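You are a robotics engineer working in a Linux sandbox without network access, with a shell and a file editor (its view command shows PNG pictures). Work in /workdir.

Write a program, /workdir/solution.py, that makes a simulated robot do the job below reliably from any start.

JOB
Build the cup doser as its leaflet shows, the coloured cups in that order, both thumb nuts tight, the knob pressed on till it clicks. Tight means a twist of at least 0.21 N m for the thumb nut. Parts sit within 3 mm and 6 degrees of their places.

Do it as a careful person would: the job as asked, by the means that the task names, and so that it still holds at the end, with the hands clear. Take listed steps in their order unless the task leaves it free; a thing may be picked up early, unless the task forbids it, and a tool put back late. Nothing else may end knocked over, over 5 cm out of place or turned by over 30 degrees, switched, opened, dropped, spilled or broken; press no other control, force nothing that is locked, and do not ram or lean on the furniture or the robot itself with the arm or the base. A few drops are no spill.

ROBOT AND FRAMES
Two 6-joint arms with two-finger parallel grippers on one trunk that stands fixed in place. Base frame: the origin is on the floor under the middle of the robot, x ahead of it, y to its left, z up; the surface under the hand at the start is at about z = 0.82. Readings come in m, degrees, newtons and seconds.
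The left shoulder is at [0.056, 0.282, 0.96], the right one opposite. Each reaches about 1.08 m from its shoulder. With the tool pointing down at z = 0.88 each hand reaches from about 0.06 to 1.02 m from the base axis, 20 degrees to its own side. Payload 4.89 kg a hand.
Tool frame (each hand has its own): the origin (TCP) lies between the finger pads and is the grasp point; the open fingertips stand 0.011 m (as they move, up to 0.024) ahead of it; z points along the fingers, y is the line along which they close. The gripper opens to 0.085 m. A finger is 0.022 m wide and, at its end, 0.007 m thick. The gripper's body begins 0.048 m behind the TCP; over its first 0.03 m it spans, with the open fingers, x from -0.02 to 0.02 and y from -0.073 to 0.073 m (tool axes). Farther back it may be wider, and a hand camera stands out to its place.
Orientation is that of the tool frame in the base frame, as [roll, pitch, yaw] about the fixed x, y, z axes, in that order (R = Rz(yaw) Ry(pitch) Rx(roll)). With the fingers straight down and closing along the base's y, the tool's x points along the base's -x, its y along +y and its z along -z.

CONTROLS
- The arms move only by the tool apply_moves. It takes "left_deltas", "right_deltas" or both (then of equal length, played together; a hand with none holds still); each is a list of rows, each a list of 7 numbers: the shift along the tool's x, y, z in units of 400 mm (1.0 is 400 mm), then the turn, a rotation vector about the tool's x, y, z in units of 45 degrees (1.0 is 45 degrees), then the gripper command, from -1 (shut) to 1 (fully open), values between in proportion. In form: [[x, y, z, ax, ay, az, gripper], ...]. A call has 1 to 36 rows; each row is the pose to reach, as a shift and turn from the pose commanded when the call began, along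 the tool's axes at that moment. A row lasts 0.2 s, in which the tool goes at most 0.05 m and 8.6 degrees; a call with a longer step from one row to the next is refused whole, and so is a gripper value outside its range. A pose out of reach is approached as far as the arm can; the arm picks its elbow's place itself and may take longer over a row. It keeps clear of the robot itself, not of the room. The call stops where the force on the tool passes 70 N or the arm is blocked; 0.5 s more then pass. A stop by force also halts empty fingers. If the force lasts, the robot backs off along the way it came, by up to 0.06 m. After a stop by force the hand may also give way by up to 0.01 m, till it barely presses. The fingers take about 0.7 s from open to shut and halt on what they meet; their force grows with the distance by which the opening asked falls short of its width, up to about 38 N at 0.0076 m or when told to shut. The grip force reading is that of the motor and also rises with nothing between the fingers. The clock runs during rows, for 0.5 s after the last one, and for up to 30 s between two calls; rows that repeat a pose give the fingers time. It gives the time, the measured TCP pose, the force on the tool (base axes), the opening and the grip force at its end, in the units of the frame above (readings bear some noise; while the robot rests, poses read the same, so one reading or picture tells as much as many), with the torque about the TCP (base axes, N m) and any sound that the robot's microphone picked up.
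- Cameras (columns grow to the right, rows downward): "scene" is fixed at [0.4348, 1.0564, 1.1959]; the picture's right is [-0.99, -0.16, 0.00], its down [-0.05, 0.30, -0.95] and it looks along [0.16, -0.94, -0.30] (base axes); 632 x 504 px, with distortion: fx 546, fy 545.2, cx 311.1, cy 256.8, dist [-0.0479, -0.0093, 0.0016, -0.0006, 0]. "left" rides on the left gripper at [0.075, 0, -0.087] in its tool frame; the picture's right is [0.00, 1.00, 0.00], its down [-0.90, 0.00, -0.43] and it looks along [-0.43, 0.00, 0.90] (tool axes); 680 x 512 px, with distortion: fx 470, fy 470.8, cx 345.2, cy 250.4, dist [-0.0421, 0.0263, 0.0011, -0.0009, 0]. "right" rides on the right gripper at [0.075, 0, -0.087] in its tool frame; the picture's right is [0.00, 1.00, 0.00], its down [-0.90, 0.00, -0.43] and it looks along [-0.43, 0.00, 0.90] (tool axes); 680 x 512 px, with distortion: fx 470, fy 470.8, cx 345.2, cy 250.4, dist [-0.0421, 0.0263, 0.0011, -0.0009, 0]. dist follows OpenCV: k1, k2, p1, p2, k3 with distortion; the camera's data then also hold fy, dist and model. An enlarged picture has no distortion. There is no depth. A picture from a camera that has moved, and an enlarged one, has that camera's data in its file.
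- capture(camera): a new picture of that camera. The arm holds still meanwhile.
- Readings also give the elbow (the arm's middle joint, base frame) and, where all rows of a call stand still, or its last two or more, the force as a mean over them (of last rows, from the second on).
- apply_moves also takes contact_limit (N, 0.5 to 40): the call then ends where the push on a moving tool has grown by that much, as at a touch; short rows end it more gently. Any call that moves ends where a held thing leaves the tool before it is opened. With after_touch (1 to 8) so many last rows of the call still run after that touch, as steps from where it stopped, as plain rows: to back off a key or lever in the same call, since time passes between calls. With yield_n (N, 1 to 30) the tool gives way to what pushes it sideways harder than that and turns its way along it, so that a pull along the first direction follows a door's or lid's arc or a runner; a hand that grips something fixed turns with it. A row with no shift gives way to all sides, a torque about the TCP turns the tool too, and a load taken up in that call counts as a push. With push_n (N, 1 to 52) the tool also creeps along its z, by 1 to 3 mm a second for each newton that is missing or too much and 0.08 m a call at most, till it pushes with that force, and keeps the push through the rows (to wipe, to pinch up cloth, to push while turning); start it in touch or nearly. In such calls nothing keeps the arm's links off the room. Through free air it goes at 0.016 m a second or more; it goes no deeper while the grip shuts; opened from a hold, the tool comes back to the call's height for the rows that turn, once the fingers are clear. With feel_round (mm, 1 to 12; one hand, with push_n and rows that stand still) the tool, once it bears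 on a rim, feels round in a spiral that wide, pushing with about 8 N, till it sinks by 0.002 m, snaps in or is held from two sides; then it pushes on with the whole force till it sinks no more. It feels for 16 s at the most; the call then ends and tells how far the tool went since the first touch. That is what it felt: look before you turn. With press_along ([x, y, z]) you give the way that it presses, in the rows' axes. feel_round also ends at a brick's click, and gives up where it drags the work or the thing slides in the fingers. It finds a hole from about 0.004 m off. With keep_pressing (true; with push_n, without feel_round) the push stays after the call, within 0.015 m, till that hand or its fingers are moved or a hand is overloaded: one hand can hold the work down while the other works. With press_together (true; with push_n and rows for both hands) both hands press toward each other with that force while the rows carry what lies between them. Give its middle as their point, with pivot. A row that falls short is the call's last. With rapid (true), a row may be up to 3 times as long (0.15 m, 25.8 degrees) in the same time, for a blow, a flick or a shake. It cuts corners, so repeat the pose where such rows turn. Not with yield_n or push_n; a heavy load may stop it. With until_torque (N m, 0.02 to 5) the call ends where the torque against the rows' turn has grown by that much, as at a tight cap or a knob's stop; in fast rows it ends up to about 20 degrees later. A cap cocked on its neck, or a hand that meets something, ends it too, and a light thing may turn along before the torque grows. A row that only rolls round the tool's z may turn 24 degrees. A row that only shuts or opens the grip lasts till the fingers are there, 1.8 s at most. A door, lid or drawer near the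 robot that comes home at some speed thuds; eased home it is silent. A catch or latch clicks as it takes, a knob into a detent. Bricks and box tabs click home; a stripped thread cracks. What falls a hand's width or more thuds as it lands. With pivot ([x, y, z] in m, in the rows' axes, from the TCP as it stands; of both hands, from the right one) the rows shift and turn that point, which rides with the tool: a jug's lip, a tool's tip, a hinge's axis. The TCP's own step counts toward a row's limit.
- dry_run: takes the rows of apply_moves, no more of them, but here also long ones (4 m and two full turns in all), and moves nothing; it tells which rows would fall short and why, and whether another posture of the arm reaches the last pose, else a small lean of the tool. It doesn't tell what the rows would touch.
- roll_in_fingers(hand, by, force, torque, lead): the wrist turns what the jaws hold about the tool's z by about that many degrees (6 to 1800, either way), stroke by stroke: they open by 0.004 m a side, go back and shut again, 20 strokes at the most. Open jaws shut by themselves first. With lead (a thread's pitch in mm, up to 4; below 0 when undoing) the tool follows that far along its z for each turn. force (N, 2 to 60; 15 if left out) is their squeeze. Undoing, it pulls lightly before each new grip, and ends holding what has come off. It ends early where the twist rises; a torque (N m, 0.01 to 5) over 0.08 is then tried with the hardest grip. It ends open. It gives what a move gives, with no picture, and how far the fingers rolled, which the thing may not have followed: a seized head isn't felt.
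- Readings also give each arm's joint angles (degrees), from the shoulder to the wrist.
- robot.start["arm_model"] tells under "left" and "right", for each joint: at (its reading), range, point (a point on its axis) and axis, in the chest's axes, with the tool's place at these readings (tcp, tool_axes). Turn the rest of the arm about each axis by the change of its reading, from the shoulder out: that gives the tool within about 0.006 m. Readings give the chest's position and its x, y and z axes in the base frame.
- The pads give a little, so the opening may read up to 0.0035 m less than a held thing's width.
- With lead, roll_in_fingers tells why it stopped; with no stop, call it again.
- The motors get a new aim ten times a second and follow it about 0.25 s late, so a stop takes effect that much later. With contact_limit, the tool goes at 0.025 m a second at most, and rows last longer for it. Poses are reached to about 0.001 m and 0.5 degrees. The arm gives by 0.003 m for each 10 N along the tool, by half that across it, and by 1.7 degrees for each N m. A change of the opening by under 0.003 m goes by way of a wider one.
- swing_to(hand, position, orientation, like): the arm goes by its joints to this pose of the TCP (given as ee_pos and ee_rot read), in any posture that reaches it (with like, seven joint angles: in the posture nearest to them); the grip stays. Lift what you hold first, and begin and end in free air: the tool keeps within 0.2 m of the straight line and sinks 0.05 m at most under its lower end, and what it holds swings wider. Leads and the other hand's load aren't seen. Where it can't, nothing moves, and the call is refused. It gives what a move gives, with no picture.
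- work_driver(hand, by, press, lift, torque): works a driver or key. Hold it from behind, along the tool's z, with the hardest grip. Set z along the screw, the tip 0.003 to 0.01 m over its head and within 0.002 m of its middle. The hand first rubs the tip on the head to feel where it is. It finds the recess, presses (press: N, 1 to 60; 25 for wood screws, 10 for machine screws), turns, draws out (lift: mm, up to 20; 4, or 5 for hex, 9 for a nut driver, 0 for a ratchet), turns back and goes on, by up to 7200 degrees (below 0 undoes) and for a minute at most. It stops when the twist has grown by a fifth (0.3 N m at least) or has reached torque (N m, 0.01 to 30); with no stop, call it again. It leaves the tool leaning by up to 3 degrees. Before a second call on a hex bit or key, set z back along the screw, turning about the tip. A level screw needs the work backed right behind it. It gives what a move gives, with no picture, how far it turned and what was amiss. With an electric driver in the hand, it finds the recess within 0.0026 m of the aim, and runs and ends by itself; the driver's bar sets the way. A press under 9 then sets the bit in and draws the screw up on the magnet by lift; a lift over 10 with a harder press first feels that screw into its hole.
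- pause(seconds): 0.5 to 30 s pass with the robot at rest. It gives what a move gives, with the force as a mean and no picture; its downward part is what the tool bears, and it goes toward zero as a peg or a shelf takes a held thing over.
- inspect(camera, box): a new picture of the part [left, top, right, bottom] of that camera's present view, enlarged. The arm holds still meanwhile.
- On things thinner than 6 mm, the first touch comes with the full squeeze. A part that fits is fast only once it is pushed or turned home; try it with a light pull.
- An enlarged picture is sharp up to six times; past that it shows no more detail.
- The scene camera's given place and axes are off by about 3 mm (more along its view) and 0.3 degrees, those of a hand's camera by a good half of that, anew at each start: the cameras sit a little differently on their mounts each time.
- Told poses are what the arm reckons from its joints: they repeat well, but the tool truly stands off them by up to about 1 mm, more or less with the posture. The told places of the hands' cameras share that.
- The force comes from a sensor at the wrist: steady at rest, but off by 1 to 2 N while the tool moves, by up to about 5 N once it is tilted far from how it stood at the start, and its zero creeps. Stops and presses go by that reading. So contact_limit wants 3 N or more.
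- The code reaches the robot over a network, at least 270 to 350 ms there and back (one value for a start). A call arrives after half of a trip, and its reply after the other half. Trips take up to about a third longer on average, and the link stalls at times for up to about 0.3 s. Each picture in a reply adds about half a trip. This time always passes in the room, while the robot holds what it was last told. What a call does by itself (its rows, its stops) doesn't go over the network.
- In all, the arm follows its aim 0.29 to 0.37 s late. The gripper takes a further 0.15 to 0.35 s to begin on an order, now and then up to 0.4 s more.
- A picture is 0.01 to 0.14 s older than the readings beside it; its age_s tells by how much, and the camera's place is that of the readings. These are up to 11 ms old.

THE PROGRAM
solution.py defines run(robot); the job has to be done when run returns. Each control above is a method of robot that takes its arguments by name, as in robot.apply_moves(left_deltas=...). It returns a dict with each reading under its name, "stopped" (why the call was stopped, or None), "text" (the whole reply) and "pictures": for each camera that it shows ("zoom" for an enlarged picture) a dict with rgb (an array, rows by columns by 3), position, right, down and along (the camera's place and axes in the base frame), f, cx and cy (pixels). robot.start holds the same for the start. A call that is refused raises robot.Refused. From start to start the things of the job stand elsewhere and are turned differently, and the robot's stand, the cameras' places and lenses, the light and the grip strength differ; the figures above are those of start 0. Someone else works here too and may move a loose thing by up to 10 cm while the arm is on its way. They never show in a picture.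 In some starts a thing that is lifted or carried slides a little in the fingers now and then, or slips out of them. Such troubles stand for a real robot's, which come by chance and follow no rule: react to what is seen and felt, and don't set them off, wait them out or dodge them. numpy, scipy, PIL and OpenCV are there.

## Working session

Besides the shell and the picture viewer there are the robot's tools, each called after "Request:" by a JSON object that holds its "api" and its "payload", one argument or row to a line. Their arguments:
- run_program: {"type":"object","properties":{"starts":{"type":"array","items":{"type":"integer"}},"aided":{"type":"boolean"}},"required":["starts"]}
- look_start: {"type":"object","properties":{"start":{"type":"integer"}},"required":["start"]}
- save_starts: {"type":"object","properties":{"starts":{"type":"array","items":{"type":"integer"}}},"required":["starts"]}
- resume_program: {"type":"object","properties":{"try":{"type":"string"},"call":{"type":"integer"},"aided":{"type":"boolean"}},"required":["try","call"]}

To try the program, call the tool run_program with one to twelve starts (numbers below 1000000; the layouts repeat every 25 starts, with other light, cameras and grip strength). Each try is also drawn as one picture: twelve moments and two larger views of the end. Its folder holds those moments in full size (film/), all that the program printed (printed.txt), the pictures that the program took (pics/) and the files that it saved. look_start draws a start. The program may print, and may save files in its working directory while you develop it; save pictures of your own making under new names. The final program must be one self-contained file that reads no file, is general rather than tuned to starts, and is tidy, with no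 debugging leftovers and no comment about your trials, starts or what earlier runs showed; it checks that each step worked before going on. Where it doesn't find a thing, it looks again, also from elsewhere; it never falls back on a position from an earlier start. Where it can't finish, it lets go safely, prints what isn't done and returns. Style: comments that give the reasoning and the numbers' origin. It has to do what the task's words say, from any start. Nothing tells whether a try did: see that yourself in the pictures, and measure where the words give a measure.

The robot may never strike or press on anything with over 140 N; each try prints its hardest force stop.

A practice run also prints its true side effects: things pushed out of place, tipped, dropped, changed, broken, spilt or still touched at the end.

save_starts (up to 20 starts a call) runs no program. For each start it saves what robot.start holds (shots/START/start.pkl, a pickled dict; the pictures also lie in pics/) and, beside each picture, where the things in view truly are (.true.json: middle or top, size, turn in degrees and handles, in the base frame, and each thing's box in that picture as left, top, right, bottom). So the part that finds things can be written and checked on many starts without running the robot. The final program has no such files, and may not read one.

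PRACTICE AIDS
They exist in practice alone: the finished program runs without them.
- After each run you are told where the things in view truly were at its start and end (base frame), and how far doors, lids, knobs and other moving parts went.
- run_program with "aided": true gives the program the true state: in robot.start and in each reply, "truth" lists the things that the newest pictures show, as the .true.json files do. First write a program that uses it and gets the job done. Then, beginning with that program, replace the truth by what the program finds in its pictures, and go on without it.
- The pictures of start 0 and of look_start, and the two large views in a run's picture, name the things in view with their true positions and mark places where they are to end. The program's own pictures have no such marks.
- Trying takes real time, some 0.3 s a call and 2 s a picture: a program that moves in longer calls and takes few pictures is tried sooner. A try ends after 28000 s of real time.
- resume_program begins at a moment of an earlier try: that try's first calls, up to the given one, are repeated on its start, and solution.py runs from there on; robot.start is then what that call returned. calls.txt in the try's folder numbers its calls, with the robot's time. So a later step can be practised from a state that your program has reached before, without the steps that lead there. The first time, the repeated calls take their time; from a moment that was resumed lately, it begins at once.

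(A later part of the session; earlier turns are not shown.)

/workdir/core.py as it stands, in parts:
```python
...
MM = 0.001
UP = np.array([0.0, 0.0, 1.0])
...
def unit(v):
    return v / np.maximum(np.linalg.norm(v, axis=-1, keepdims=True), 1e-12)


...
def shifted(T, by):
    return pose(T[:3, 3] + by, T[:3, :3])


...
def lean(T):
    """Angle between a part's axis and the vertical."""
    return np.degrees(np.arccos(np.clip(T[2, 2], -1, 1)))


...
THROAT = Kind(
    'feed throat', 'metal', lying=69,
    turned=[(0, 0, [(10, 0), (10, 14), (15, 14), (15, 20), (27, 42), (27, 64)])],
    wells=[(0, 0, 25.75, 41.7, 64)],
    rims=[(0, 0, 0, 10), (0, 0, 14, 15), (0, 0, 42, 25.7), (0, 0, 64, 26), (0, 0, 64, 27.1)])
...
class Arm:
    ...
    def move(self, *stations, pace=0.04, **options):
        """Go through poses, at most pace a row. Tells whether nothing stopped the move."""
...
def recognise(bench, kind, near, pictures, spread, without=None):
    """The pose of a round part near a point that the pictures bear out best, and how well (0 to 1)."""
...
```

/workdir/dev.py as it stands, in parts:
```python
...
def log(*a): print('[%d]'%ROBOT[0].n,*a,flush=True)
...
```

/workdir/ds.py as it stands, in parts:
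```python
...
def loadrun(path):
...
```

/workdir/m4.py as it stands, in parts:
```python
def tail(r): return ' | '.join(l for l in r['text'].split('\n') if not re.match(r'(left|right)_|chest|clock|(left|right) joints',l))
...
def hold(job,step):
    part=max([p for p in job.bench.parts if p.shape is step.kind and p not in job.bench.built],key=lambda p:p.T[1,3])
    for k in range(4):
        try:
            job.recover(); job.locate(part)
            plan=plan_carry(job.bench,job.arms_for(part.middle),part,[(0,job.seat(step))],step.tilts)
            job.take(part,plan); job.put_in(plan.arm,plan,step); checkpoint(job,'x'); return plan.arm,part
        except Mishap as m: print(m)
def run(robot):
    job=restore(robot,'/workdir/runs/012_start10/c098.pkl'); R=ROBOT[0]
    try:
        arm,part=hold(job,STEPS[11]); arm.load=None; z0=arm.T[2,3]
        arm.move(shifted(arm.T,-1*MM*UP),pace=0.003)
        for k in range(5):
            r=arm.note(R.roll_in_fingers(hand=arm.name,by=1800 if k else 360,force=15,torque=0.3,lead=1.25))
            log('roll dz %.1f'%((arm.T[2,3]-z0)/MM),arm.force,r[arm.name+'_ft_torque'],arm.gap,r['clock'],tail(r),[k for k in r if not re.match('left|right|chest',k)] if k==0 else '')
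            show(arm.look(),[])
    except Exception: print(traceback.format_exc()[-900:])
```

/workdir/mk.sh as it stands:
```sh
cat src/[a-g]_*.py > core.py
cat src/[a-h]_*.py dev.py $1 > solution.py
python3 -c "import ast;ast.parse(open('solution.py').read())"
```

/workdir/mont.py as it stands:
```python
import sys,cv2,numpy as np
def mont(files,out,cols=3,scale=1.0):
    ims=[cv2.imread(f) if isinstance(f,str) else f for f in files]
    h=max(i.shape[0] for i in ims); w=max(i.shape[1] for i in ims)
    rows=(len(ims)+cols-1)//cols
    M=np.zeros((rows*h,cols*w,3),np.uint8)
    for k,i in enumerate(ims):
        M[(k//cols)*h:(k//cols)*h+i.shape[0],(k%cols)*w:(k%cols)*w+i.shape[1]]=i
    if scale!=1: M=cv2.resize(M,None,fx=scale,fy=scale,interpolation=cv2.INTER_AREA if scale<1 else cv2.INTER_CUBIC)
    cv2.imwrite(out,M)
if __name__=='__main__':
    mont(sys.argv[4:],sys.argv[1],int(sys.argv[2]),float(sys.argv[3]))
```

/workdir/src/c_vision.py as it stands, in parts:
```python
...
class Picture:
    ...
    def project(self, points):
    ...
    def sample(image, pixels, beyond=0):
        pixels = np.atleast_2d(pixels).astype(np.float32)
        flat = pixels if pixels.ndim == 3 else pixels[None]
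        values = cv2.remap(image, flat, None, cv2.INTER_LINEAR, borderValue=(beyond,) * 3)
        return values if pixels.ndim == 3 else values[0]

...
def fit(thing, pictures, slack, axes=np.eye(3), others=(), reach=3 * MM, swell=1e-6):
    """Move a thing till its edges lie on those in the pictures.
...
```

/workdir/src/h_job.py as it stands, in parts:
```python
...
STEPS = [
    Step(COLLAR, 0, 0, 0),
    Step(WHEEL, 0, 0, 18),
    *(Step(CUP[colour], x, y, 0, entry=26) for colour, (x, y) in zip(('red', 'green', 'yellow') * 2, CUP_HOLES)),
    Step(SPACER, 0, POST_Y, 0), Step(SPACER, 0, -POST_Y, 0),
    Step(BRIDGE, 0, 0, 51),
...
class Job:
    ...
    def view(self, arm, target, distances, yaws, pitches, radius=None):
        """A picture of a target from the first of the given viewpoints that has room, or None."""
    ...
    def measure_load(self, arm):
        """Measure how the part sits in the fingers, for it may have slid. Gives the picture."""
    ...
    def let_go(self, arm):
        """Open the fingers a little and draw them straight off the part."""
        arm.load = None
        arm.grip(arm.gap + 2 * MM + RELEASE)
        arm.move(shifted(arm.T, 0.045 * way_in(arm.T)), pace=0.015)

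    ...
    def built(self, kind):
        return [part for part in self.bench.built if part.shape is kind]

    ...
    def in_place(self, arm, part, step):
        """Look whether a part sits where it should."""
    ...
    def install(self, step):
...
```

Request:
{"api": "resume_program", "payload": {
  "try": "012_start10",
  "call": 98
}}

```text
start 10: the program ran to its end; ended at 573 s after 26 calls; force stops 0; side effects: none; picture: runs/013_start10/film.png
truly, at the start (base frame, m): brass collar middle [0.617, 0.417, 0.839], turned 93.0 degrees; cup wheel middle [0.746, 0.365, 0.845], turned -90.0 degrees; green dose cup middle [0.856, -0.052, 0.84], turned 66.0 degrees; yellow dose cup middle [0.729, -0.266, 0.85], turned 33.0 degrees; red dose cup middle [0.598, -0.032, 0.85], turned -151.0 degrees; green dose cup middle [0.863, 0.132, 0.84], turned 148.0 degrees; yellow dose cup middle [0.753, -0.168, 0.85], turned 112.0 degrees; red dose cup middle [0.847, -0.113, 0.84], turned 149.0 degrees; blue bridge middle [0.796, 0.14, 0.846], turned -90.0 degrees; feed throat middle [0.843, -0.251, 0.852], turned 134.0 degrees; black spacer middle [0.791, 0.485, 0.855], turned -47.0 degrees; black spacer middle [0.665, 0.555, 0.855], turned 80.0 degrees; thumb nut middle [0.728, -0.094, 0.838], turned -121.0 degrees; thumb nut middle [0.652, -0.316, 0.828], turned 118.0 degrees; spindle knob middle [0.601, 0.365, 0.841], turned 109.0 degrees; doser base middle [0.67, 0.14, 0.875], turned -90.0 degrees
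truly, at the end (base frame, m): brass collar middle [0.617, 0.417, 0.839], turned 93.0 degrees; cup wheel middle [0.746, 0.365, 0.845], turned -90.0 degrees; green dose cup middle [0.856, -0.052, 0.84], turned 66.0 degrees; green dose cup middle [0.863, 0.132, 0.84], turned 148.0 degrees; yellow dose cup middle [0.753, -0.168, 0.85], turned 112.0 degrees; red dose cup middle [0.847, -0.113, 0.84], turned 149.0 degrees; blue bridge middle [0.669, 0.141, 0.901], turned -90.0 degrees; feed throat middle [0.843, -0.251, 0.852], turned 134.0 degrees; black spacer middle [0.669, 0.245, 0.871], turned -44.0 degrees; thumb nut middle [0.669, 0.245, 0.913], turned -144.0 degrees; thumb nut middle [0.652, -0.316, 0.828], turned 118.0 degrees; spindle knob middle [0.601, 0.365, 0.841], turned 109.0 degrees; doser base middle [0.669, 0.14, 0.875], turned -90.0 degrees; doser kit board middle [0.708, 0.14, 0.835], turned -90.0 degrees; doser leaflet middle [1.002, 0.194, 0.955], turned -90.0 degrees; leaflet block middle [1.003, 0.194, 0.801], turned -90.0 degrees
truly, parts that move: emergency stop button slides from 0 (shut) to 8 (open) mm: 0 at the start, 0 to 0 on the way, 0 at the end; gauge plunger slides from 0 (shut) to 45 (open) mm: -0 at the start, -0 to -0 on the way, -0 at the end
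[103] close thumb nut score 0.81 lean 1 [ 0.7277 -0.0941  0.8389]
[105] hover share 0.75 [ 0.1 -0.2 -0.1]
[108] grip gap 29.6 of 29.4 miss [0.4 0.5 0.2] [ 0.7 -0.7  0.7]
[111] in hand share 0.88 [-0.  -0.5 -0. ] [-0.1 -0.6 -0. ]
[111] base [-0.22 -0.1   0.09] 0.55 180
[113] lowered stopped in row 5 (left hand): the force on the tool changed by as much as was asked; the commanded pose now lies on the row's line, as far along as the tool got [0.4 0.1 7.4] [ 0.1 -0.4  1.8]
[115] roll dz -1.4 [ 0.8 -1.1  0.3] [0.17, 0.12, 0.0] 0.0452 293.2 fingers rolled: 360.0 | strokes: 4 ['stopped', 'text', 'clock', 'fingers rolled', 'strokes', 'pictures']
[117] roll dz -4.7 [ 0.3 -0.4  0.1] [0.09, 0.05, 0.0] 0.0441 359.4 fingers rolled: 1060.0 | strokes: 7 
[119] roll dz -7.1 [ 0.7 -0.3  0.4] [0.06, 0.11, 0.0] 0.0441 431.1 fingers rolled: 788.0 | strokes: 7 | stopped: the twist at the wrist rose to the torque asked for 
[121] roll dz -8.3 [ 0.1 -0.7  0.8] [0.13, 0.03, 0.01] 0.0441 501.9 fingers rolled: 398.0 | strokes: 9 | stopped: the twist at the wrist rose to the torque asked for 
[123] roll dz -8.9 [ 0.2 -0.2  1. ] [0.07, 0.06, 0.01] 0.0431 572.0 fingers rolled: 428.0 | strokes: 9 | stopped: the twist at the wrist rose to the torque asked for
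```

```bash
cd /workdir && python3 - <<'E'
s=open('m4.py').read()
a=s.index("        arm,part=hold(job,STEPS[11])")
s=s[:a]+'''        step=STEPS[13]; arm,part=hold(job,step); z0=job.bench.base.T[2,3]
        for k in range(9):
            arm.move(shifted(arm.T,-2*MM*UP),pace=0.001)
            log('z %.1f'%((part.T[2,3]-z0)/MM),arm.force,arm.gap,tail(arm.reply),[(k,v) for k,v in arm.reply.items() if not re.match('left|right|chest|clock|text|stopped|pictures',k)])
            if arm.force[2]>36: break
        job.measure_load(arm); log('z %.1f'%((part.T[2,3]-z0)/MM))
        job.let_go(arm); job.in_place(arm,part,step); job.bench.built.append(part)
        job.view(arm,part.middle,[0.2],[0],[-28],0.03)
        job.install(STEPS[14])
    except Exception: print(traceback.format_exc()[-900:])
'''
open('m5.py','w').write(s)
E
sh mk.sh m5.py
```

```text
(no output)
```

Request:
{"api": "resume_program", "payload": {
  "try": "012_start10",
  "call": 98
}}

```text
start 10: the program ran to its end; ended at 468 s after 85 calls; force stops 0; side effects: none; picture: runs/014_start10/film.png
truly, at the start (base frame, m): brass collar middle [0.617, 0.417, 0.839], turned 93.0 degrees; cup wheel middle [0.746, 0.365, 0.845], turned -90.0 degrees; green dose cup middle [0.856, -0.052, 0.84], turned 66.0 degrees; yellow dose cup middle [0.729, -0.266, 0.85], turned 33.0 degrees; red dose cup middle [0.598, -0.032, 0.85], turned -151.0 degrees; green dose cup middle [0.863, 0.132, 0.84], turned 148.0 degrees; yellow dose cup middle [0.753, -0.168, 0.85], turned 112.0 degrees; red dose cup middle [0.847, -0.113, 0.84], turned 149.0 degrees; blue bridge middle [0.796, 0.14, 0.846], turned -90.0 degrees; feed throat middle [0.843, -0.251, 0.852], turned 134.0 degrees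; black spacer middle [0.791, 0.485, 0.855], turned -47.0 degrees; black spacer middle [0.665, 0.555, 0.855], turned 80.0 degrees; thumb nut middle [0.728, -0.094, 0.838], turned -121.0 degrees; thumb nut middle [0.652, -0.316, 0.828], turned 118.0 degrees; spindle knob middle [0.601, 0.365, 0.841], turned 109.0 degrees; doser base middle [0.67, 0.14, 0.875], turned -90.0 degrees
truly, at the end (base frame, m): brass collar middle [0.617, 0.417, 0.839], turned 93.0 degrees; cup wheel middle [0.746, 0.365, 0.845], turned -90.0 degrees; green dose cup middle [0.856, -0.052, 0.84], turned 66.0 degrees; yellow dose cup middle [0.729, -0.266, 0.85], turned 33.0 degrees; red dose cup middle [0.598, -0.032, 0.85], turned -151.0 degrees; green dose cup middle [0.863, 0.132, 0.84], turned 148.0 degrees; yellow dose cup middle [0.753, -0.168, 0.85], turned 112.0 degrees; red dose cup middle [0.847, -0.113, 0.84], turned 149.0 degrees; blue bridge middle [0.67, 0.14, 0.901], turned -90.0 degrees; feed throat middle [0.67, 0.091, 0.921], turned 38.0 degrees; black spacer middle [0.67, 0.245, 0.871], turned -44.0 degrees; thumb nut middle [0.728, -0.094, 0.838], turned -121.0 degrees; thumb nut middle [0.652, -0.316, 0.828], turned 118.0 degrees; spindle knob middle [0.67, 0.14, 0.917], turned 108.0 degrees; doser base middle [0.67, 0.14, 0.875], turned -90.0 degrees; doser kit board middle [0.708, 0.14, 0.835], turned -90.0 degrees
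truly, parts that move: check scale tare button slides from 0 (shut) to 2 (open) mm: -0 at the start, -0 to -0 on the way, -0 at the end; gauge plunger slides from 0 (shut) to 45 (open) mm: -0 at the start, -0 to -0 on the way, -0 at the end; outfeed guard slides from 0 (shut) to 380 (open) mm: 0 at the start, 0 to 0 on the way, 0 at the end
[103] close knob score 0.86 lean 0 [0.6004 0.3645 0.8426]
[105] hover share 0.90 [-0.  -0.1 -0.1]
[108] grip gap 26.0 of 26.0 miss [ 0.1 -0.1  0.5] [ 0.7 -0.8  0.9]
[111] in hand share 0.77 [-0.1 -0.8 -0.1] [ 0.1 -0.1  0. ]
[111] base [-0.34  0.07  0.01] 0.69 224
[115] lowered None [ 0.4  0.1 -1. ] [ 0.  -1.   2.3]
[116] z 60.8 [-0.5 -1.8  4.9] 0.026 heard: snap [('heard', 'snap')]
[117] z 60.7 [-1.6 -0.5  9.1] 0.026  []
[118] z 60.7 [-2.1  0.4 13.4] 0.026  []
[119] z 60.5 [-3.3  0.8 17.3] 0.026  []
[120] z 59.1 [-3.4  0.3 18.1] 0.0256  []
[121] z 57.2 [-2.8  0.9 18.3] 0.0256  []
[122] z 56.5 [-1.8  1.3 19.5] 0.0256  []
[123] z 55.1 [-0.9  1.7 19.7] 0.0256  []
[124] z 53.8 [-1.7  1.1 22.8] 0.0256  []
[125] in hand share 0.75 [-0.3  0.1 -4.9] [ 0.   0.8 -0. ]
[125] z 58.7
[128] check knob share 0.84 [ 0.4  0.  -1.8] lean 0.1 heading 0.7
[135] close feed throat score 0.63 lean 1 [ 0.8429 -0.2518  0.8539]
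[135] plan True right tilt 0 cost 2.7 [ 1. -0. -1.] [ 0. -0.  0.]
[137] hover share 0.60 [ 0.9  0.  -0. ]
[140] grip gap 52.4 of 54.0 miss [ 0.1 -0.   0.6] [0.1 0.6 0. ]
[143] in hand share 0.62 [-0.1  0.3 -0.2] [ 0.  -2.2  0. ]
[143] base [ 0.18 -0.23  0.45] 0.66 162
[143] bridge [ 0.63  0.28 51.13] -0.04 0.94 145
[147] lowered stopped in row 5 (right hand): the force on the tool changed by as much as was asked; the commanded pose now lies on the row's line, as far along as the tool got [ 0.9 -0.2 13.9] [0.6 0.9 0.5]
[148] felt clock: 349.9
left_ee_pos: [0.3798, 0.4998, 1.1805]
left_ee_rot: [179.8, 0.0, 179.9]
left_ft_force: [0.2, -0.8, 0.5]
left_mean force: [0.47, -0.63, 0.64]
left_ft_torque: [0.14, 0.04, 0.0]
left_finger_gap: 0.0851
left_grasp_force: 0.0
left_joint angles: [-37.9, -25.5, 0.0, 103.9, 78.5, 90.2, -38.0]
le [ 1.4  0.8 12.1] [-0.7 -0.3  8. ]
[151] check feed throat share 0.09 [0.4 0.1 0.8] lean 1.0 heading -0.7
[155] close feed throat score 0.13 lean 104 [0.6721 0.0996 0.9351]
[165] close feed throat score 0.62 lean 57 [0.8476 0.0933 0.8476]
[165] plan True left tilt -30 cost 6.3 [-171.   26.    9.] [ 90. -30.   0.]
[169] hover share 0.64 [-0.3  0.2 -0.1]
[172] grip gap 53.2 of 54.0 miss [-0.8 -0.2  0.5] [ 0.6 -0.1  4.4]
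[176] in hand share 0.67 [-1.1 -0.4  1.9] [ 0.1 -0.  -1.4]
[176] base [0.04 0.51 0.37] 0.46 129
[176] bridge [ 0.36  0.64 51.24] -0.02 0.61 103
[180] lowered None [-0.1  0.2 -1.7] [0.6 1.8 0.3]
[183] check feed throat share 0.64 [-0.2 -0.  -1.6] lean 0.8 heading 81.5
```

```bash
cd /workdir && grep -n "felt" -A32 runs/014_start10/printed.txt | tail -24 | cut -c1-250 | tail -8; cat > t_v.py <<'E'
from ds import *
s,bench,pics=loadrun('runs/007_start46')
ps=[p for p in pics if isinstance(p.tag,dict) and p.tag['name']=='feed throat']; c=np.array(ps[0].tag['centre'])
for p in ps: p.aim=c
th,sc=recognise(bench,THROAT,c,ps,8*MM); print(sc,lean(th.T))
fit(th,ps,(3,3,3,3,3,3),reach=3*MM)
ims=[]
for p in ps:
    # rectified side view: plane through the axis, facing the eye
    a=th.T[:3,2]; n=unit(np.cross(a,p.eye-th.middle)); k=8
    zs=np.arange(-6,70,1/k)*MM; rs=np.arange(-32,32,1/k)*MM
    P=th.T[:3,3]+zs[::-1,None,None]*a+rs[None,:,None]*n
    im=p.sample(p.rgb,p.project(P))[...,::-1].copy(); im=np.clip((im.astype(float)-70)*1.7,0,255).astype(np.uint8)
    side=THROAT.turned[0][1]/MM
    for sg in(1,-1): cv2.polylines(im,[np.array([((sg*r+32)*k,(70-z)*k) for r,z in side]).astype(np.int32)],False,(0,0,255),1)
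    ims.append(im); print(np.degrees(np.arccos(a@unit(p.eye-th.middle))))
ims.append(cv2.imread('runs/014_start10/o143.jpg')[:400,90:602]); ims.append(cv2.imread('runs/014_start10/o176.jpg')[:400,90:602])
mont(ims,'v/m.png',2)
E
python3 t_v.py
```

```text
40-[165] plan True left tilt -30 cost 6.3 [-171.   26.    9.] [ 90. -30.   0.]
41-[169] hover share 0.64 [-0.3  0.2 -0.1]
42-[172] grip gap 53.2 of 54.0 miss [-0.8 -0.2  0.5] [ 0.6 -0.1  4.4]
43-[176] in hand share 0.67 [-1.1 -0.4  1.9] [ 0.1 -0.  -1.4]
44-[176] base [0.04 0.51 0.37] 0.46 129
45-[176] bridge [ 0.36  0.64 51.24] -0.02 0.61 103
46-[180] lowered None [-0.1  0.2 -1.7] [0.6 1.8 0.3]
47-[183] check feed throat share 0.64 [-0.2 -0.  -1.6] lean 0.8 heading 81.5
0.3385353990204128 66.66761180378909
90.01315626890151
94.37424460763414
```

View /workdir/v/m.png

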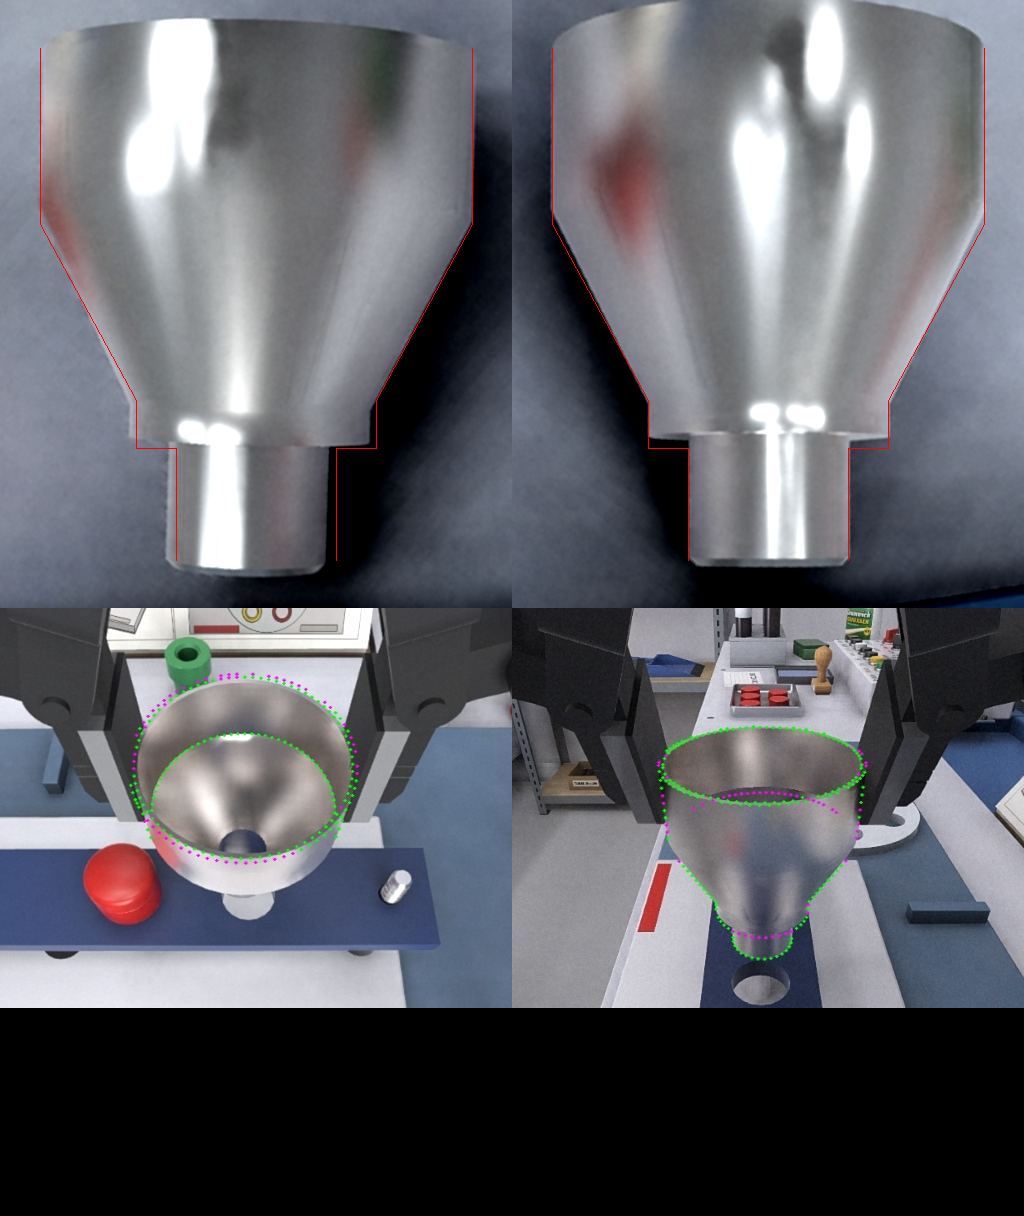

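```bash
cd /workdir && sed -n 140,150p runs/014_start10/calls.txt; ls runs/014_start10/pics | tail -30 | tr '\n' ' '; python3 mont.py v/m.png 2 0.7 runs/014_start10/o151.jpg runs/014_start10/o183.jpg runs/014_start10/o128.jpg runs/014_start10/o111.jpg
```

```text
140 317.6 s apply_moves
141 319.7 s apply_moves
142 324.7 s apply_moves
143 325.0 s capture
144 327.2 s apply_moves
145 328.9 s apply_moves
146 330.6 s apply_moves
147 332.4 s apply_moves
148 349.9 s apply_moves
149 352.7 s apply_moves
150 355.0 s apply_moves
163_zoom.json 163_zoom.png 166_zoom.json 166_zoom.png 168_right.json 168_right.png 175_right.json 175_right.png 184_right.json 184_right.png 186_zoom.json 186_zoom.png 188_zoom.json 188_zoom.png 191_right.json 191_right.png 193_right.json 193_right.png 195_right.json 195_right.png 198_zoom.json 198_zoom.png 200_zoom.json 200_zoom.png 205_left.json 205_left.png 212_left.json 212_left.png 220_left.json 220_left.png 
```

View /workdir/v/m.png

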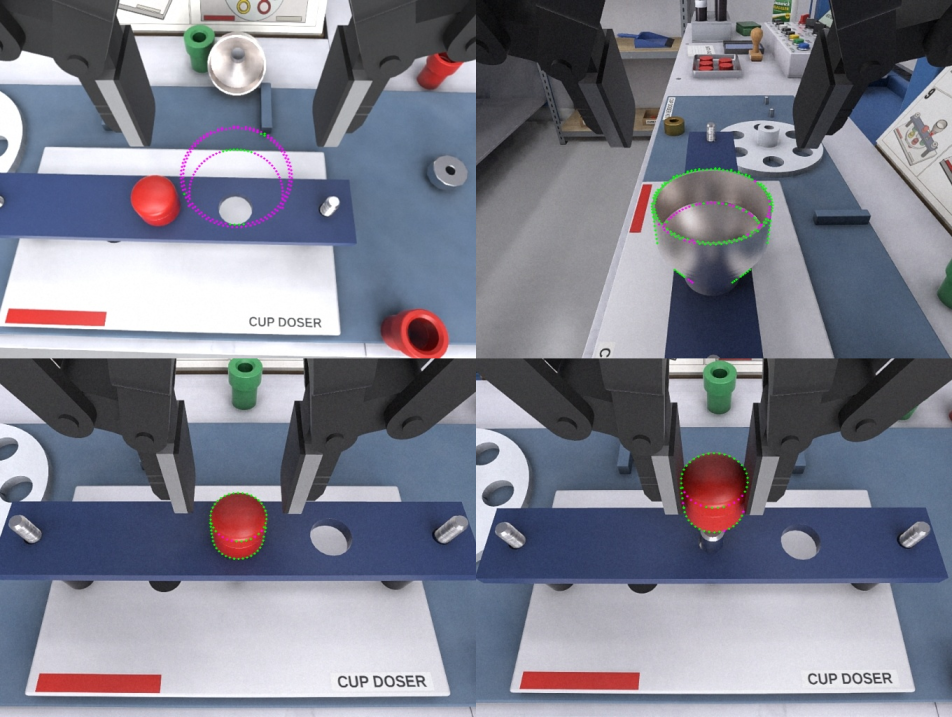

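```bash
cd /workdir && ls && wc -l src/*.py && cat mk.sh && cat src/a_head.py src/b_shapes.py
```

```text
core.py
dev.py
ds.py
lib0.py
m1.py
m2.py
m3.py
m4.py
m5.py
mk.sh
mont.py
p1.py
p2.py
p3.py
pics
runs
shots
solution.py
src
start0
t_close.py
t_plan.py
t_plan2.py
t_survey.py
t_sus.py
t_v.py
tab.py
v
vis0.py
  105 src/a_head.py
  205 src/b_shapes.py
  250 src/c_vision.py
  135 src/d_arm.py
   89 src/e_bench.py
  197 src/f_find.py
  226 src/g_plan.py
  355 src/h_job.py
 1562 total
cat src/[a-g]_*.py > core.py
cat src/[a-h]_*.py dev.py $1 > solution.py
python3 -c "import ast;ast.parse(open('solution.py').read())"
"""Build the cup doser as its leaflet shows.

The hand cameras find everything by laying the known outlines of the parts over
their pictures. Each part is stood up if need be, gripped, measured again in the
fingers, lowered onto its place by feel and checked by eye before the next one.

Lengths are in metres and angles in degrees, but the shapes are written in
millimetres. A pose is a 4 x 4 matrix.
"""
import functools
import itertools

import cv2
import numpy as np
from scipy.spatial.transform import Rotation

MM = 0.001
UP = np.array([0.0, 0.0, 1.0])
DOWN = np.diag([-1.0, 1.0, -1.0])  # tool axes: fingers down, camera on the robot's side


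class Trouble(Exception):
    """A step cannot be finished."""


class Mishap(Trouble):
    """Something went wrong that another attempt may put right."""


# ---------------------------------------------------------------- geometry

def unit(v):
    return v / np.maximum(np.linalg.norm(v, axis=-1, keepdims=True), 1e-12)


def turn(axis, degrees):
    return Rotation.from_euler(axis, degrees, degrees=True).as_matrix()


def pose(position=(0, 0, 0), axes=None):
    T = np.eye(4)
    T[:3, 3] = position
    if axes is not None:
        T[:3, :3] = axes
    return T


def inverse(T):
    return pose(-T[:3, :3].T @ T[:3, 3], T[:3, :3].T)


def carry(T, points):
    return np.asarray(points, float) @ T[:3, :3].T + T[:3, 3]


def shifted(T, by):
    return pose(T[:3, 3] + by, T[:3, :3])


def nudged(T, step, about):
    """T, shifted by step[:3] and turned by the rotation vector step[3:] about a point."""
    R = Rotation.from_rotvec(step[3:]).as_matrix()
    return pose(R @ (T[:3, 3] - about) + about + step[:3], R @ T[:3, :3])


def tool_axes(yaw, pitch=0.0, roll=0.0):
    """Pitch tips the tool about its closing line; above 0 the camera rises."""
    return Rotation.from_euler('xyz', [roll, pitch, yaw], degrees=True).as_matrix() @ DOWN


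def tool_angles(T):
    """Yaw, pitch and roll of a tool pose, or of many."""
    R = T[..., :3, :3] @ DOWN
    return np.degrees([np.arctan2(R[..., 1, 0], R[..., 0, 0]), np.arcsin(np.clip(-R[..., 2, 0], -1, 1)),
                       np.arctan2(R[..., 2, 1], R[..., 2, 2])])


def heading(T):
    return np.degrees(np.arctan2(T[1, 0], T[0, 0]))


def lean(T):
    """Angle between a part's axis and the vertical."""
    return np.degrees(np.arccos(np.clip(T[2, 2], -1, 1)))


def wrapped(angle, period=360.0):
    return (angle + period / 2) % period - period / 2


def apart(a, b):
    """Level distance between two points."""
    return float(np.hypot(a[0] - b[0], a[1] - b[1]))


def ring(radius, count):
    angles = np.arange(count) * 2 * np.pi / count
    return radius * np.column_stack([np.cos(angles), np.sin(angles), 0 * angles])


def outside(beyond):
    """Signed distance from a body, given how far a point lies beyond each pair of its faces."""
    return np.linalg.norm(np.maximum(beyond, 0), axis=-1) + np.minimum(beyond.max(axis=-1), 0)


# ---------------------------------------------------------------- shapes

class Shape:
    """A body made of turned pieces and blocks, with the edges that show on it.

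    turned: (x, y, [(radius, z), ...]) from the bottom up
    blocks: (x0, x1, y0, y1, z0, z1)
    wells:  (x, y, radius, z0, z1), hollows that one can look into
    rims:   (x, y, z, radius), circular edges
    frames: (x0, x1, y0, y1, z), rectangular edges
    """

    def __init__(self, name, turned=(), blocks=(), wells=(), rims=(), frames=()):
        self.name = name
        self.turned = [(np.array([x, y, 0]) * MM, np.array(side) * MM) for x, y, side in turned]
        self.blocks = np.reshape(blocks, (-1, 3, 2)) * MM
        self.wells = np.reshape(wells, (-1, 5)) * MM
        points, tangents = [np.zeros((0, 3))], [np.zeros((0, 3))]
        for x, y, z, radius in rims:
            spokes = ring(1.0, int(np.clip(3 * radius, 20, 90)))
            points.append((radius * spokes + [x, y, z]) * MM)
            tangents.append(np.cross(UP, spokes))
        for x0, x1, y0, y1, z in frames:
            corners = np.array([[x0, y0, z], [x1, y0, z], [x1, y1, z], [x0, y1, z]]) * MM
            for a, b in zip(corners, np.roll(corners, 1, axis=0)):
                line = self._line(a, b, 5 * MM)
                points.append(line[0])
                tangents.append(line[1])
        self.creases = np.vstack(points), np.vstack(tangents)
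        hull = [ring(r, 24) + at + z * UP for at, side in self.turned for r, z in side]
        hull += [np.array(list(itertools.product(*block))) for block in self.blocks]
        self.hull = np.vstack(hull)
        self.skin = np.vstack([self.hull, self.creases[0]])[::3]
        self.middle = (self.hull.min(axis=0) + self.hull.max(axis=0)) / 2
        self.size = np.linalg.norm(self.hull - self.middle, axis=1).max()
        self.height = self.hull[:, 2].max()

    @staticmethod
    def _line(a, b, pitch):
        count = max(2, int(np.linalg.norm(b - a) / pitch))
        share = (np.arange(count)[:, None] + 0.5) / count
        return a + share * (b - a), np.tile(unit(b - a), (count, 1))

    def edges(self, eye):
        """Points on the edges that an eye (in the shape's axes) sees, and their directions."""
        lines = [self.creases]
        for at, side in self.turned:
            to_eye = eye - at
            off_axis, bearing = np.hypot(*to_eye[:2]), np.arctan2(to_eye[1], to_eye[0])
            for (r0, z0), (r1, z1) in zip(side, side[1:]):
                # The sight grazes a cone where the cone, drawn on to the eye's height,
                # is touched by a tangent from the eye.
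                radius = r0 + (r1 - r0) * (to_eye[2] - z0) / max(z1 - z0, 1e-9)
                if z1 - z0 < 3 * MM or abs(radius) > 0.9 * off_axis:
                    continue
                for sign in (-1, 1):
                    angle = bearing + sign * np.arccos(radius / off_axis)
                    spoke = np.array([np.cos(angle), np.sin(angle), 0])
                    # Seen nearly end-on, a flank is short and earns fewer points.
                    pitch = 1.6 * MM * np.linalg.norm(to_eye) / off_axis
                    lines.append(self._line(at + r0 * spoke + z0 * UP, at + r1 * spoke + z1 * UP, pitch))
        points, tangents = (np.vstack(column) for column in zip(*lines))
        seen = np.flatnonzero(~self.hides(points, eye))
        # A rim seen edge-on would pile its points on one line, so each small cell of the view keeps one.
        sight = unit(eye - self.middle)
        across = unit(np.cross(sight, [0.6, 0.8, 0.01]))
        rays = points[seen] - eye
        rays *= np.linalg.norm(eye - self.middle) / np.abs(rays @ sight)[:, None]
        cells = np.floor(rays @ across / (1.4 * MM)) + 1e4 * np.floor(rays @ np.cross(sight, across) / (1.4 * MM))
        seen = seen[np.unique(cells, return_index=True)[1]]
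        return points[seen], tangents[seen]

    def hides(self, points, eye):
        """Which points have this body between them and the eye?"""
        steps = np.geomspace(0.6 * MM, 0.11, 44)[:, None]
        p = points[:, None] + steps * unit(eye - points)[:, None]
        x, y, z = np.moveaxis(p, -1, 0)
        skin = 0.25 * MM  # so that a body does not hide its own edges
        solid = np.zeros(z.shape, bool)
        for at, side in self.turned:
            radius = np.minimum(*(np.interp(z + dz, side[:, 1], side[:, 0], 0, 0) for dz in (-skin, skin)))
            solid |= np.hypot(x - at[0], y - at[1]) < radius - skin
        for block in self.blocks:
            solid |= ((p > block[:, 0] + skin) & (p < block[:, 1] - skin)).all(axis=-1)
        for x0, y0, radius, z0, z1 in self.wells:
            solid &= (np.hypot(x - x0, y - y0) > radius) | (z < z0) | (z > z1)
        return solid.any(axis=1)

    def distance(self, points):
        """Signed distance of points (in the shape's axes) from the body, wells filled in."""
        found = [outside(np.abs(points - block.mean(axis=1)) - np.ptp(block, axis=1) / 2)
                 for block in self.blocks]
        z = points[..., 2]
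        for at, side in self.turned:
            off_axis = np.hypot(points[..., 0] - at[0], points[..., 1] - at[1])
            for (r0, z0), (r1, z1) in zip(side, side[1:]):
                if z1 > z0:
                    slant = (z1 - z0) / np.hypot(z1 - z0, r1 - r0)
                    radial = (off_axis - np.interp(z, [z0, z1], [r0, r1])) * slant
                    found.append(outside(np.stack([radial, np.maximum(z0 - z, z - z1)], axis=-1)))
        return np.min(found, axis=0)


class Kind(Shape):
    """A loose part of the kit. Its origin is the middle of its underside.

    colour:    what it looks like, a key of Picture.likeness
    lying:     the lean of its axis when it lies on its side
    period:    after how many degrees about its axis it looks the same (0: it is round)
    two_ended: it may go in either way up
    """

    def __init__(self, name, colour, lying=90, period=0, two_ended=False, **body):
        super().__init__(name, **body)
        self.colour, self.lying, self.period, self.two_ended = colour, lying, period, two_ended


class Thing:
    """A shape at a pose; the pose is None while its place is not known."""

    def __init__(self, shape, T=None):
        self.shape, self.T, self.last_seen = shape, T, None

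    @property
    def middle(self):
        return carry(self.T, self.shape.middle)

    def lose(self):
        self.last_seen, self.T = self.middle, None


# The sizes were measured in enlarged pictures of the hand cameras.
POST_Y, POST_TOP, CUP_CIRCLE = 105, 75, 48
CUP_HOLES = [(CUP_CIRCLE * np.cos(a), CUP_CIRCLE * np.sin(a)) for a in np.radians(30 + 60 * np.arange(6))]

# The base's origin is the foot of the spindle; x points to the leaflet, y to the red stripe.
STRIPE = (-70.5, -60.5, 45, 117.5, 0)
OUTLET = (0, CUP_CIRCLE, 0, 11.4)
BASE = Shape(
    'base', blocks=[(-74, 74, -125, 125, -16, 0)],
    turned=[(0, 0, [(6, 0), (6, POST_TOP - 1.5), (4.5, POST_TOP)])]
    + [(0, y, [(4, 0), (4, POST_TOP - 1), (3, POST_TOP)]) for y in (-POST_Y, POST_Y)],
    rims=[OUTLET, (0, 0, POST_TOP, 4.5), (0, 0, POST_TOP - 1.5, 6)]
    + [(0, y, POST_TOP, 3) for y in (-POST_Y, POST_Y)],
    frames=[STRIPE, (-73.7, 73.7, -124.7, 124.7, -0.6)])

COLLAR = Kind(
    'collar', 'brass', two_ended=True,
    turned=[(0, 0, [(15, 0), (15, 18)])],
    rims=[(0, 0, z, r) for z in (0.2, 17.8) for r in (14.8, 6.7)])
WHEEL = Kind(
    'wheel', 'white', period=60,
    turned=[(0, 0, [(72, 0), (72, 8), (14, 8), (14, 31)])],
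    wells=[(x, y, 12.85, 0, 8) for x, y in CUP_HOLES],
    rims=[(0, 0, 8, 72), (0, 0, 0, 72), (0, 0, 30.8, 13.9), (0, 0, 30.8, 6.6)]
    + [(x, y, 8, 12.85) for x, y in CUP_HOLES])
CUP = {colour: Kind(
    colour + ' cup', colour, lying=83,
    turned=[(0, 0, [(12.5, 0), (12.5, 26), (15.5, 26), (15.5, 40)])],
    wells=[(0, 0, bore + 1.5, 37, 40)],
    rims=[(0, 0, 0.2, 12.3), (0, 0, 26, 15.5), (0, 0, 39.8, 15.35), (0, 0, 38, bore), (0, 0, 0, bore)])
    for colour, bore in (('red', 10.1), ('yellow', 8.6), ('green', 7.1))}
SPACER = Kind(
    'spacer', 'black', two_ended=True,
    turned=[(0, 0, [(10, 0), (10, 51)])],
    rims=[(0, 0, z, r) for z in (0.2, 50.8) for r in (9.85, 4.9)])
BRIDGE = Kind(
    'bridge', 'navy', period=360,
    blocks=[(-21, 21, -122, 122, 0, 8)], frames=[(-21, 21, -122, 122, z) for z in (0, 8)],
    rims=[(0, -POST_Y, 8, 4.55), (0, POST_Y, 8, 4.55), (0, 0, 8, 6.6), (0, -CUP_CIRCLE, 8, 10.4)])
NUT = Kind(
    'thumb nut', 'metal',
    turned=[(0, 0, [(9, 0), (9, 4), (14.7, 4), (14.7, 16)])],
    rims=[(0, 0, 0.2, 8.9), (0, 0, 4.2, 14.5), (0, 0, 15.8, 14.5), (0, 0, 15.8, 4.5), (0, 0, 0.2, 4.5)])
KNOB = Kind(
    'knob', 'red',
    turned=[(0, 0, [(13, 0), (13, 18), (11.5, 20.5), (6, 22)])],
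    rims=[(0, 0, 0.2, 12.9), (0, 0, 0.2, 6.4), (0, 0, 19, 12.6)])
THROAT = Kind(
    'feed throat', 'metal', lying=69,
    turned=[(0, 0, [(10, 0), (10, 14), (15, 14), (15, 20), (27, 42), (27, 64)])],
    wells=[(0, 0, 25.75, 41.7, 64)],
    rims=[(0, 0, 0, 10), (0, 0, 14, 15), (0, 0, 42, 25.7), (0, 0, 64, 26), (0, 0, 64, 27.1)])

# The workplace round the base, in the base's axes.
BENCH_Z, BOARD_Z = -26, -16
BOARD_X, BOARD_Y = (-82, 158), (-430, 430)
GROUND = Shape('bench', blocks=[
    (-95, 420, -1000, 1000, -150, BENCH_Z),
    (*BOARD_X, *BOARD_Y, -40, BOARD_Z)])
FIXTURES = [
    Shape('rests of the bridge', blocks=[(98, 154, y - 6, y + 6, BOARD_Z, -4) for y in (-70, 70)]),
    Shape('pegs', turned=[(106, y, [(4.5, BOARD_Z), (4.5, -2)]) for y in (330, 380)]),
    Shape('socket', turned=[(106, -370, [(17, BOARD_Z), (17, 0)])]),
    Shape('pillar', blocks=[(280, 420, 200, 340, BENCH_Z, 900)]),
    Shape('guard door', blocks=[(350, 420, -900, 200, 180, 900)]),
    Shape('control box', blocks=[(175, 420, 545, 900, BENCH_Z, 130)]),
    Shape('tray of caps', blocks=[(-40, 80, 555, 720, BENCH_Z, 10)]),
    Shape('height gauge', blocks=[(175, 290, -635, -485, BENCH_Z, 0), (190, 270, -635, -505, 0, 320)]),
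    Shape('rack of tubes', blocks=[(140, 420, -1000, -635, BENCH_Z, 190)]),
    Shape('scales', blocks=[(-90, 140, -1000, -665, BENCH_Z, 30)])]
LEAFLET = Shape('leaflet', blocks=[(0, 310, -155, 260, -100, 0)])
LEAFLET_POSE = pose(np.array([236, 0, BENCH_Z + 4]) * MM, turn('y', -60))
```

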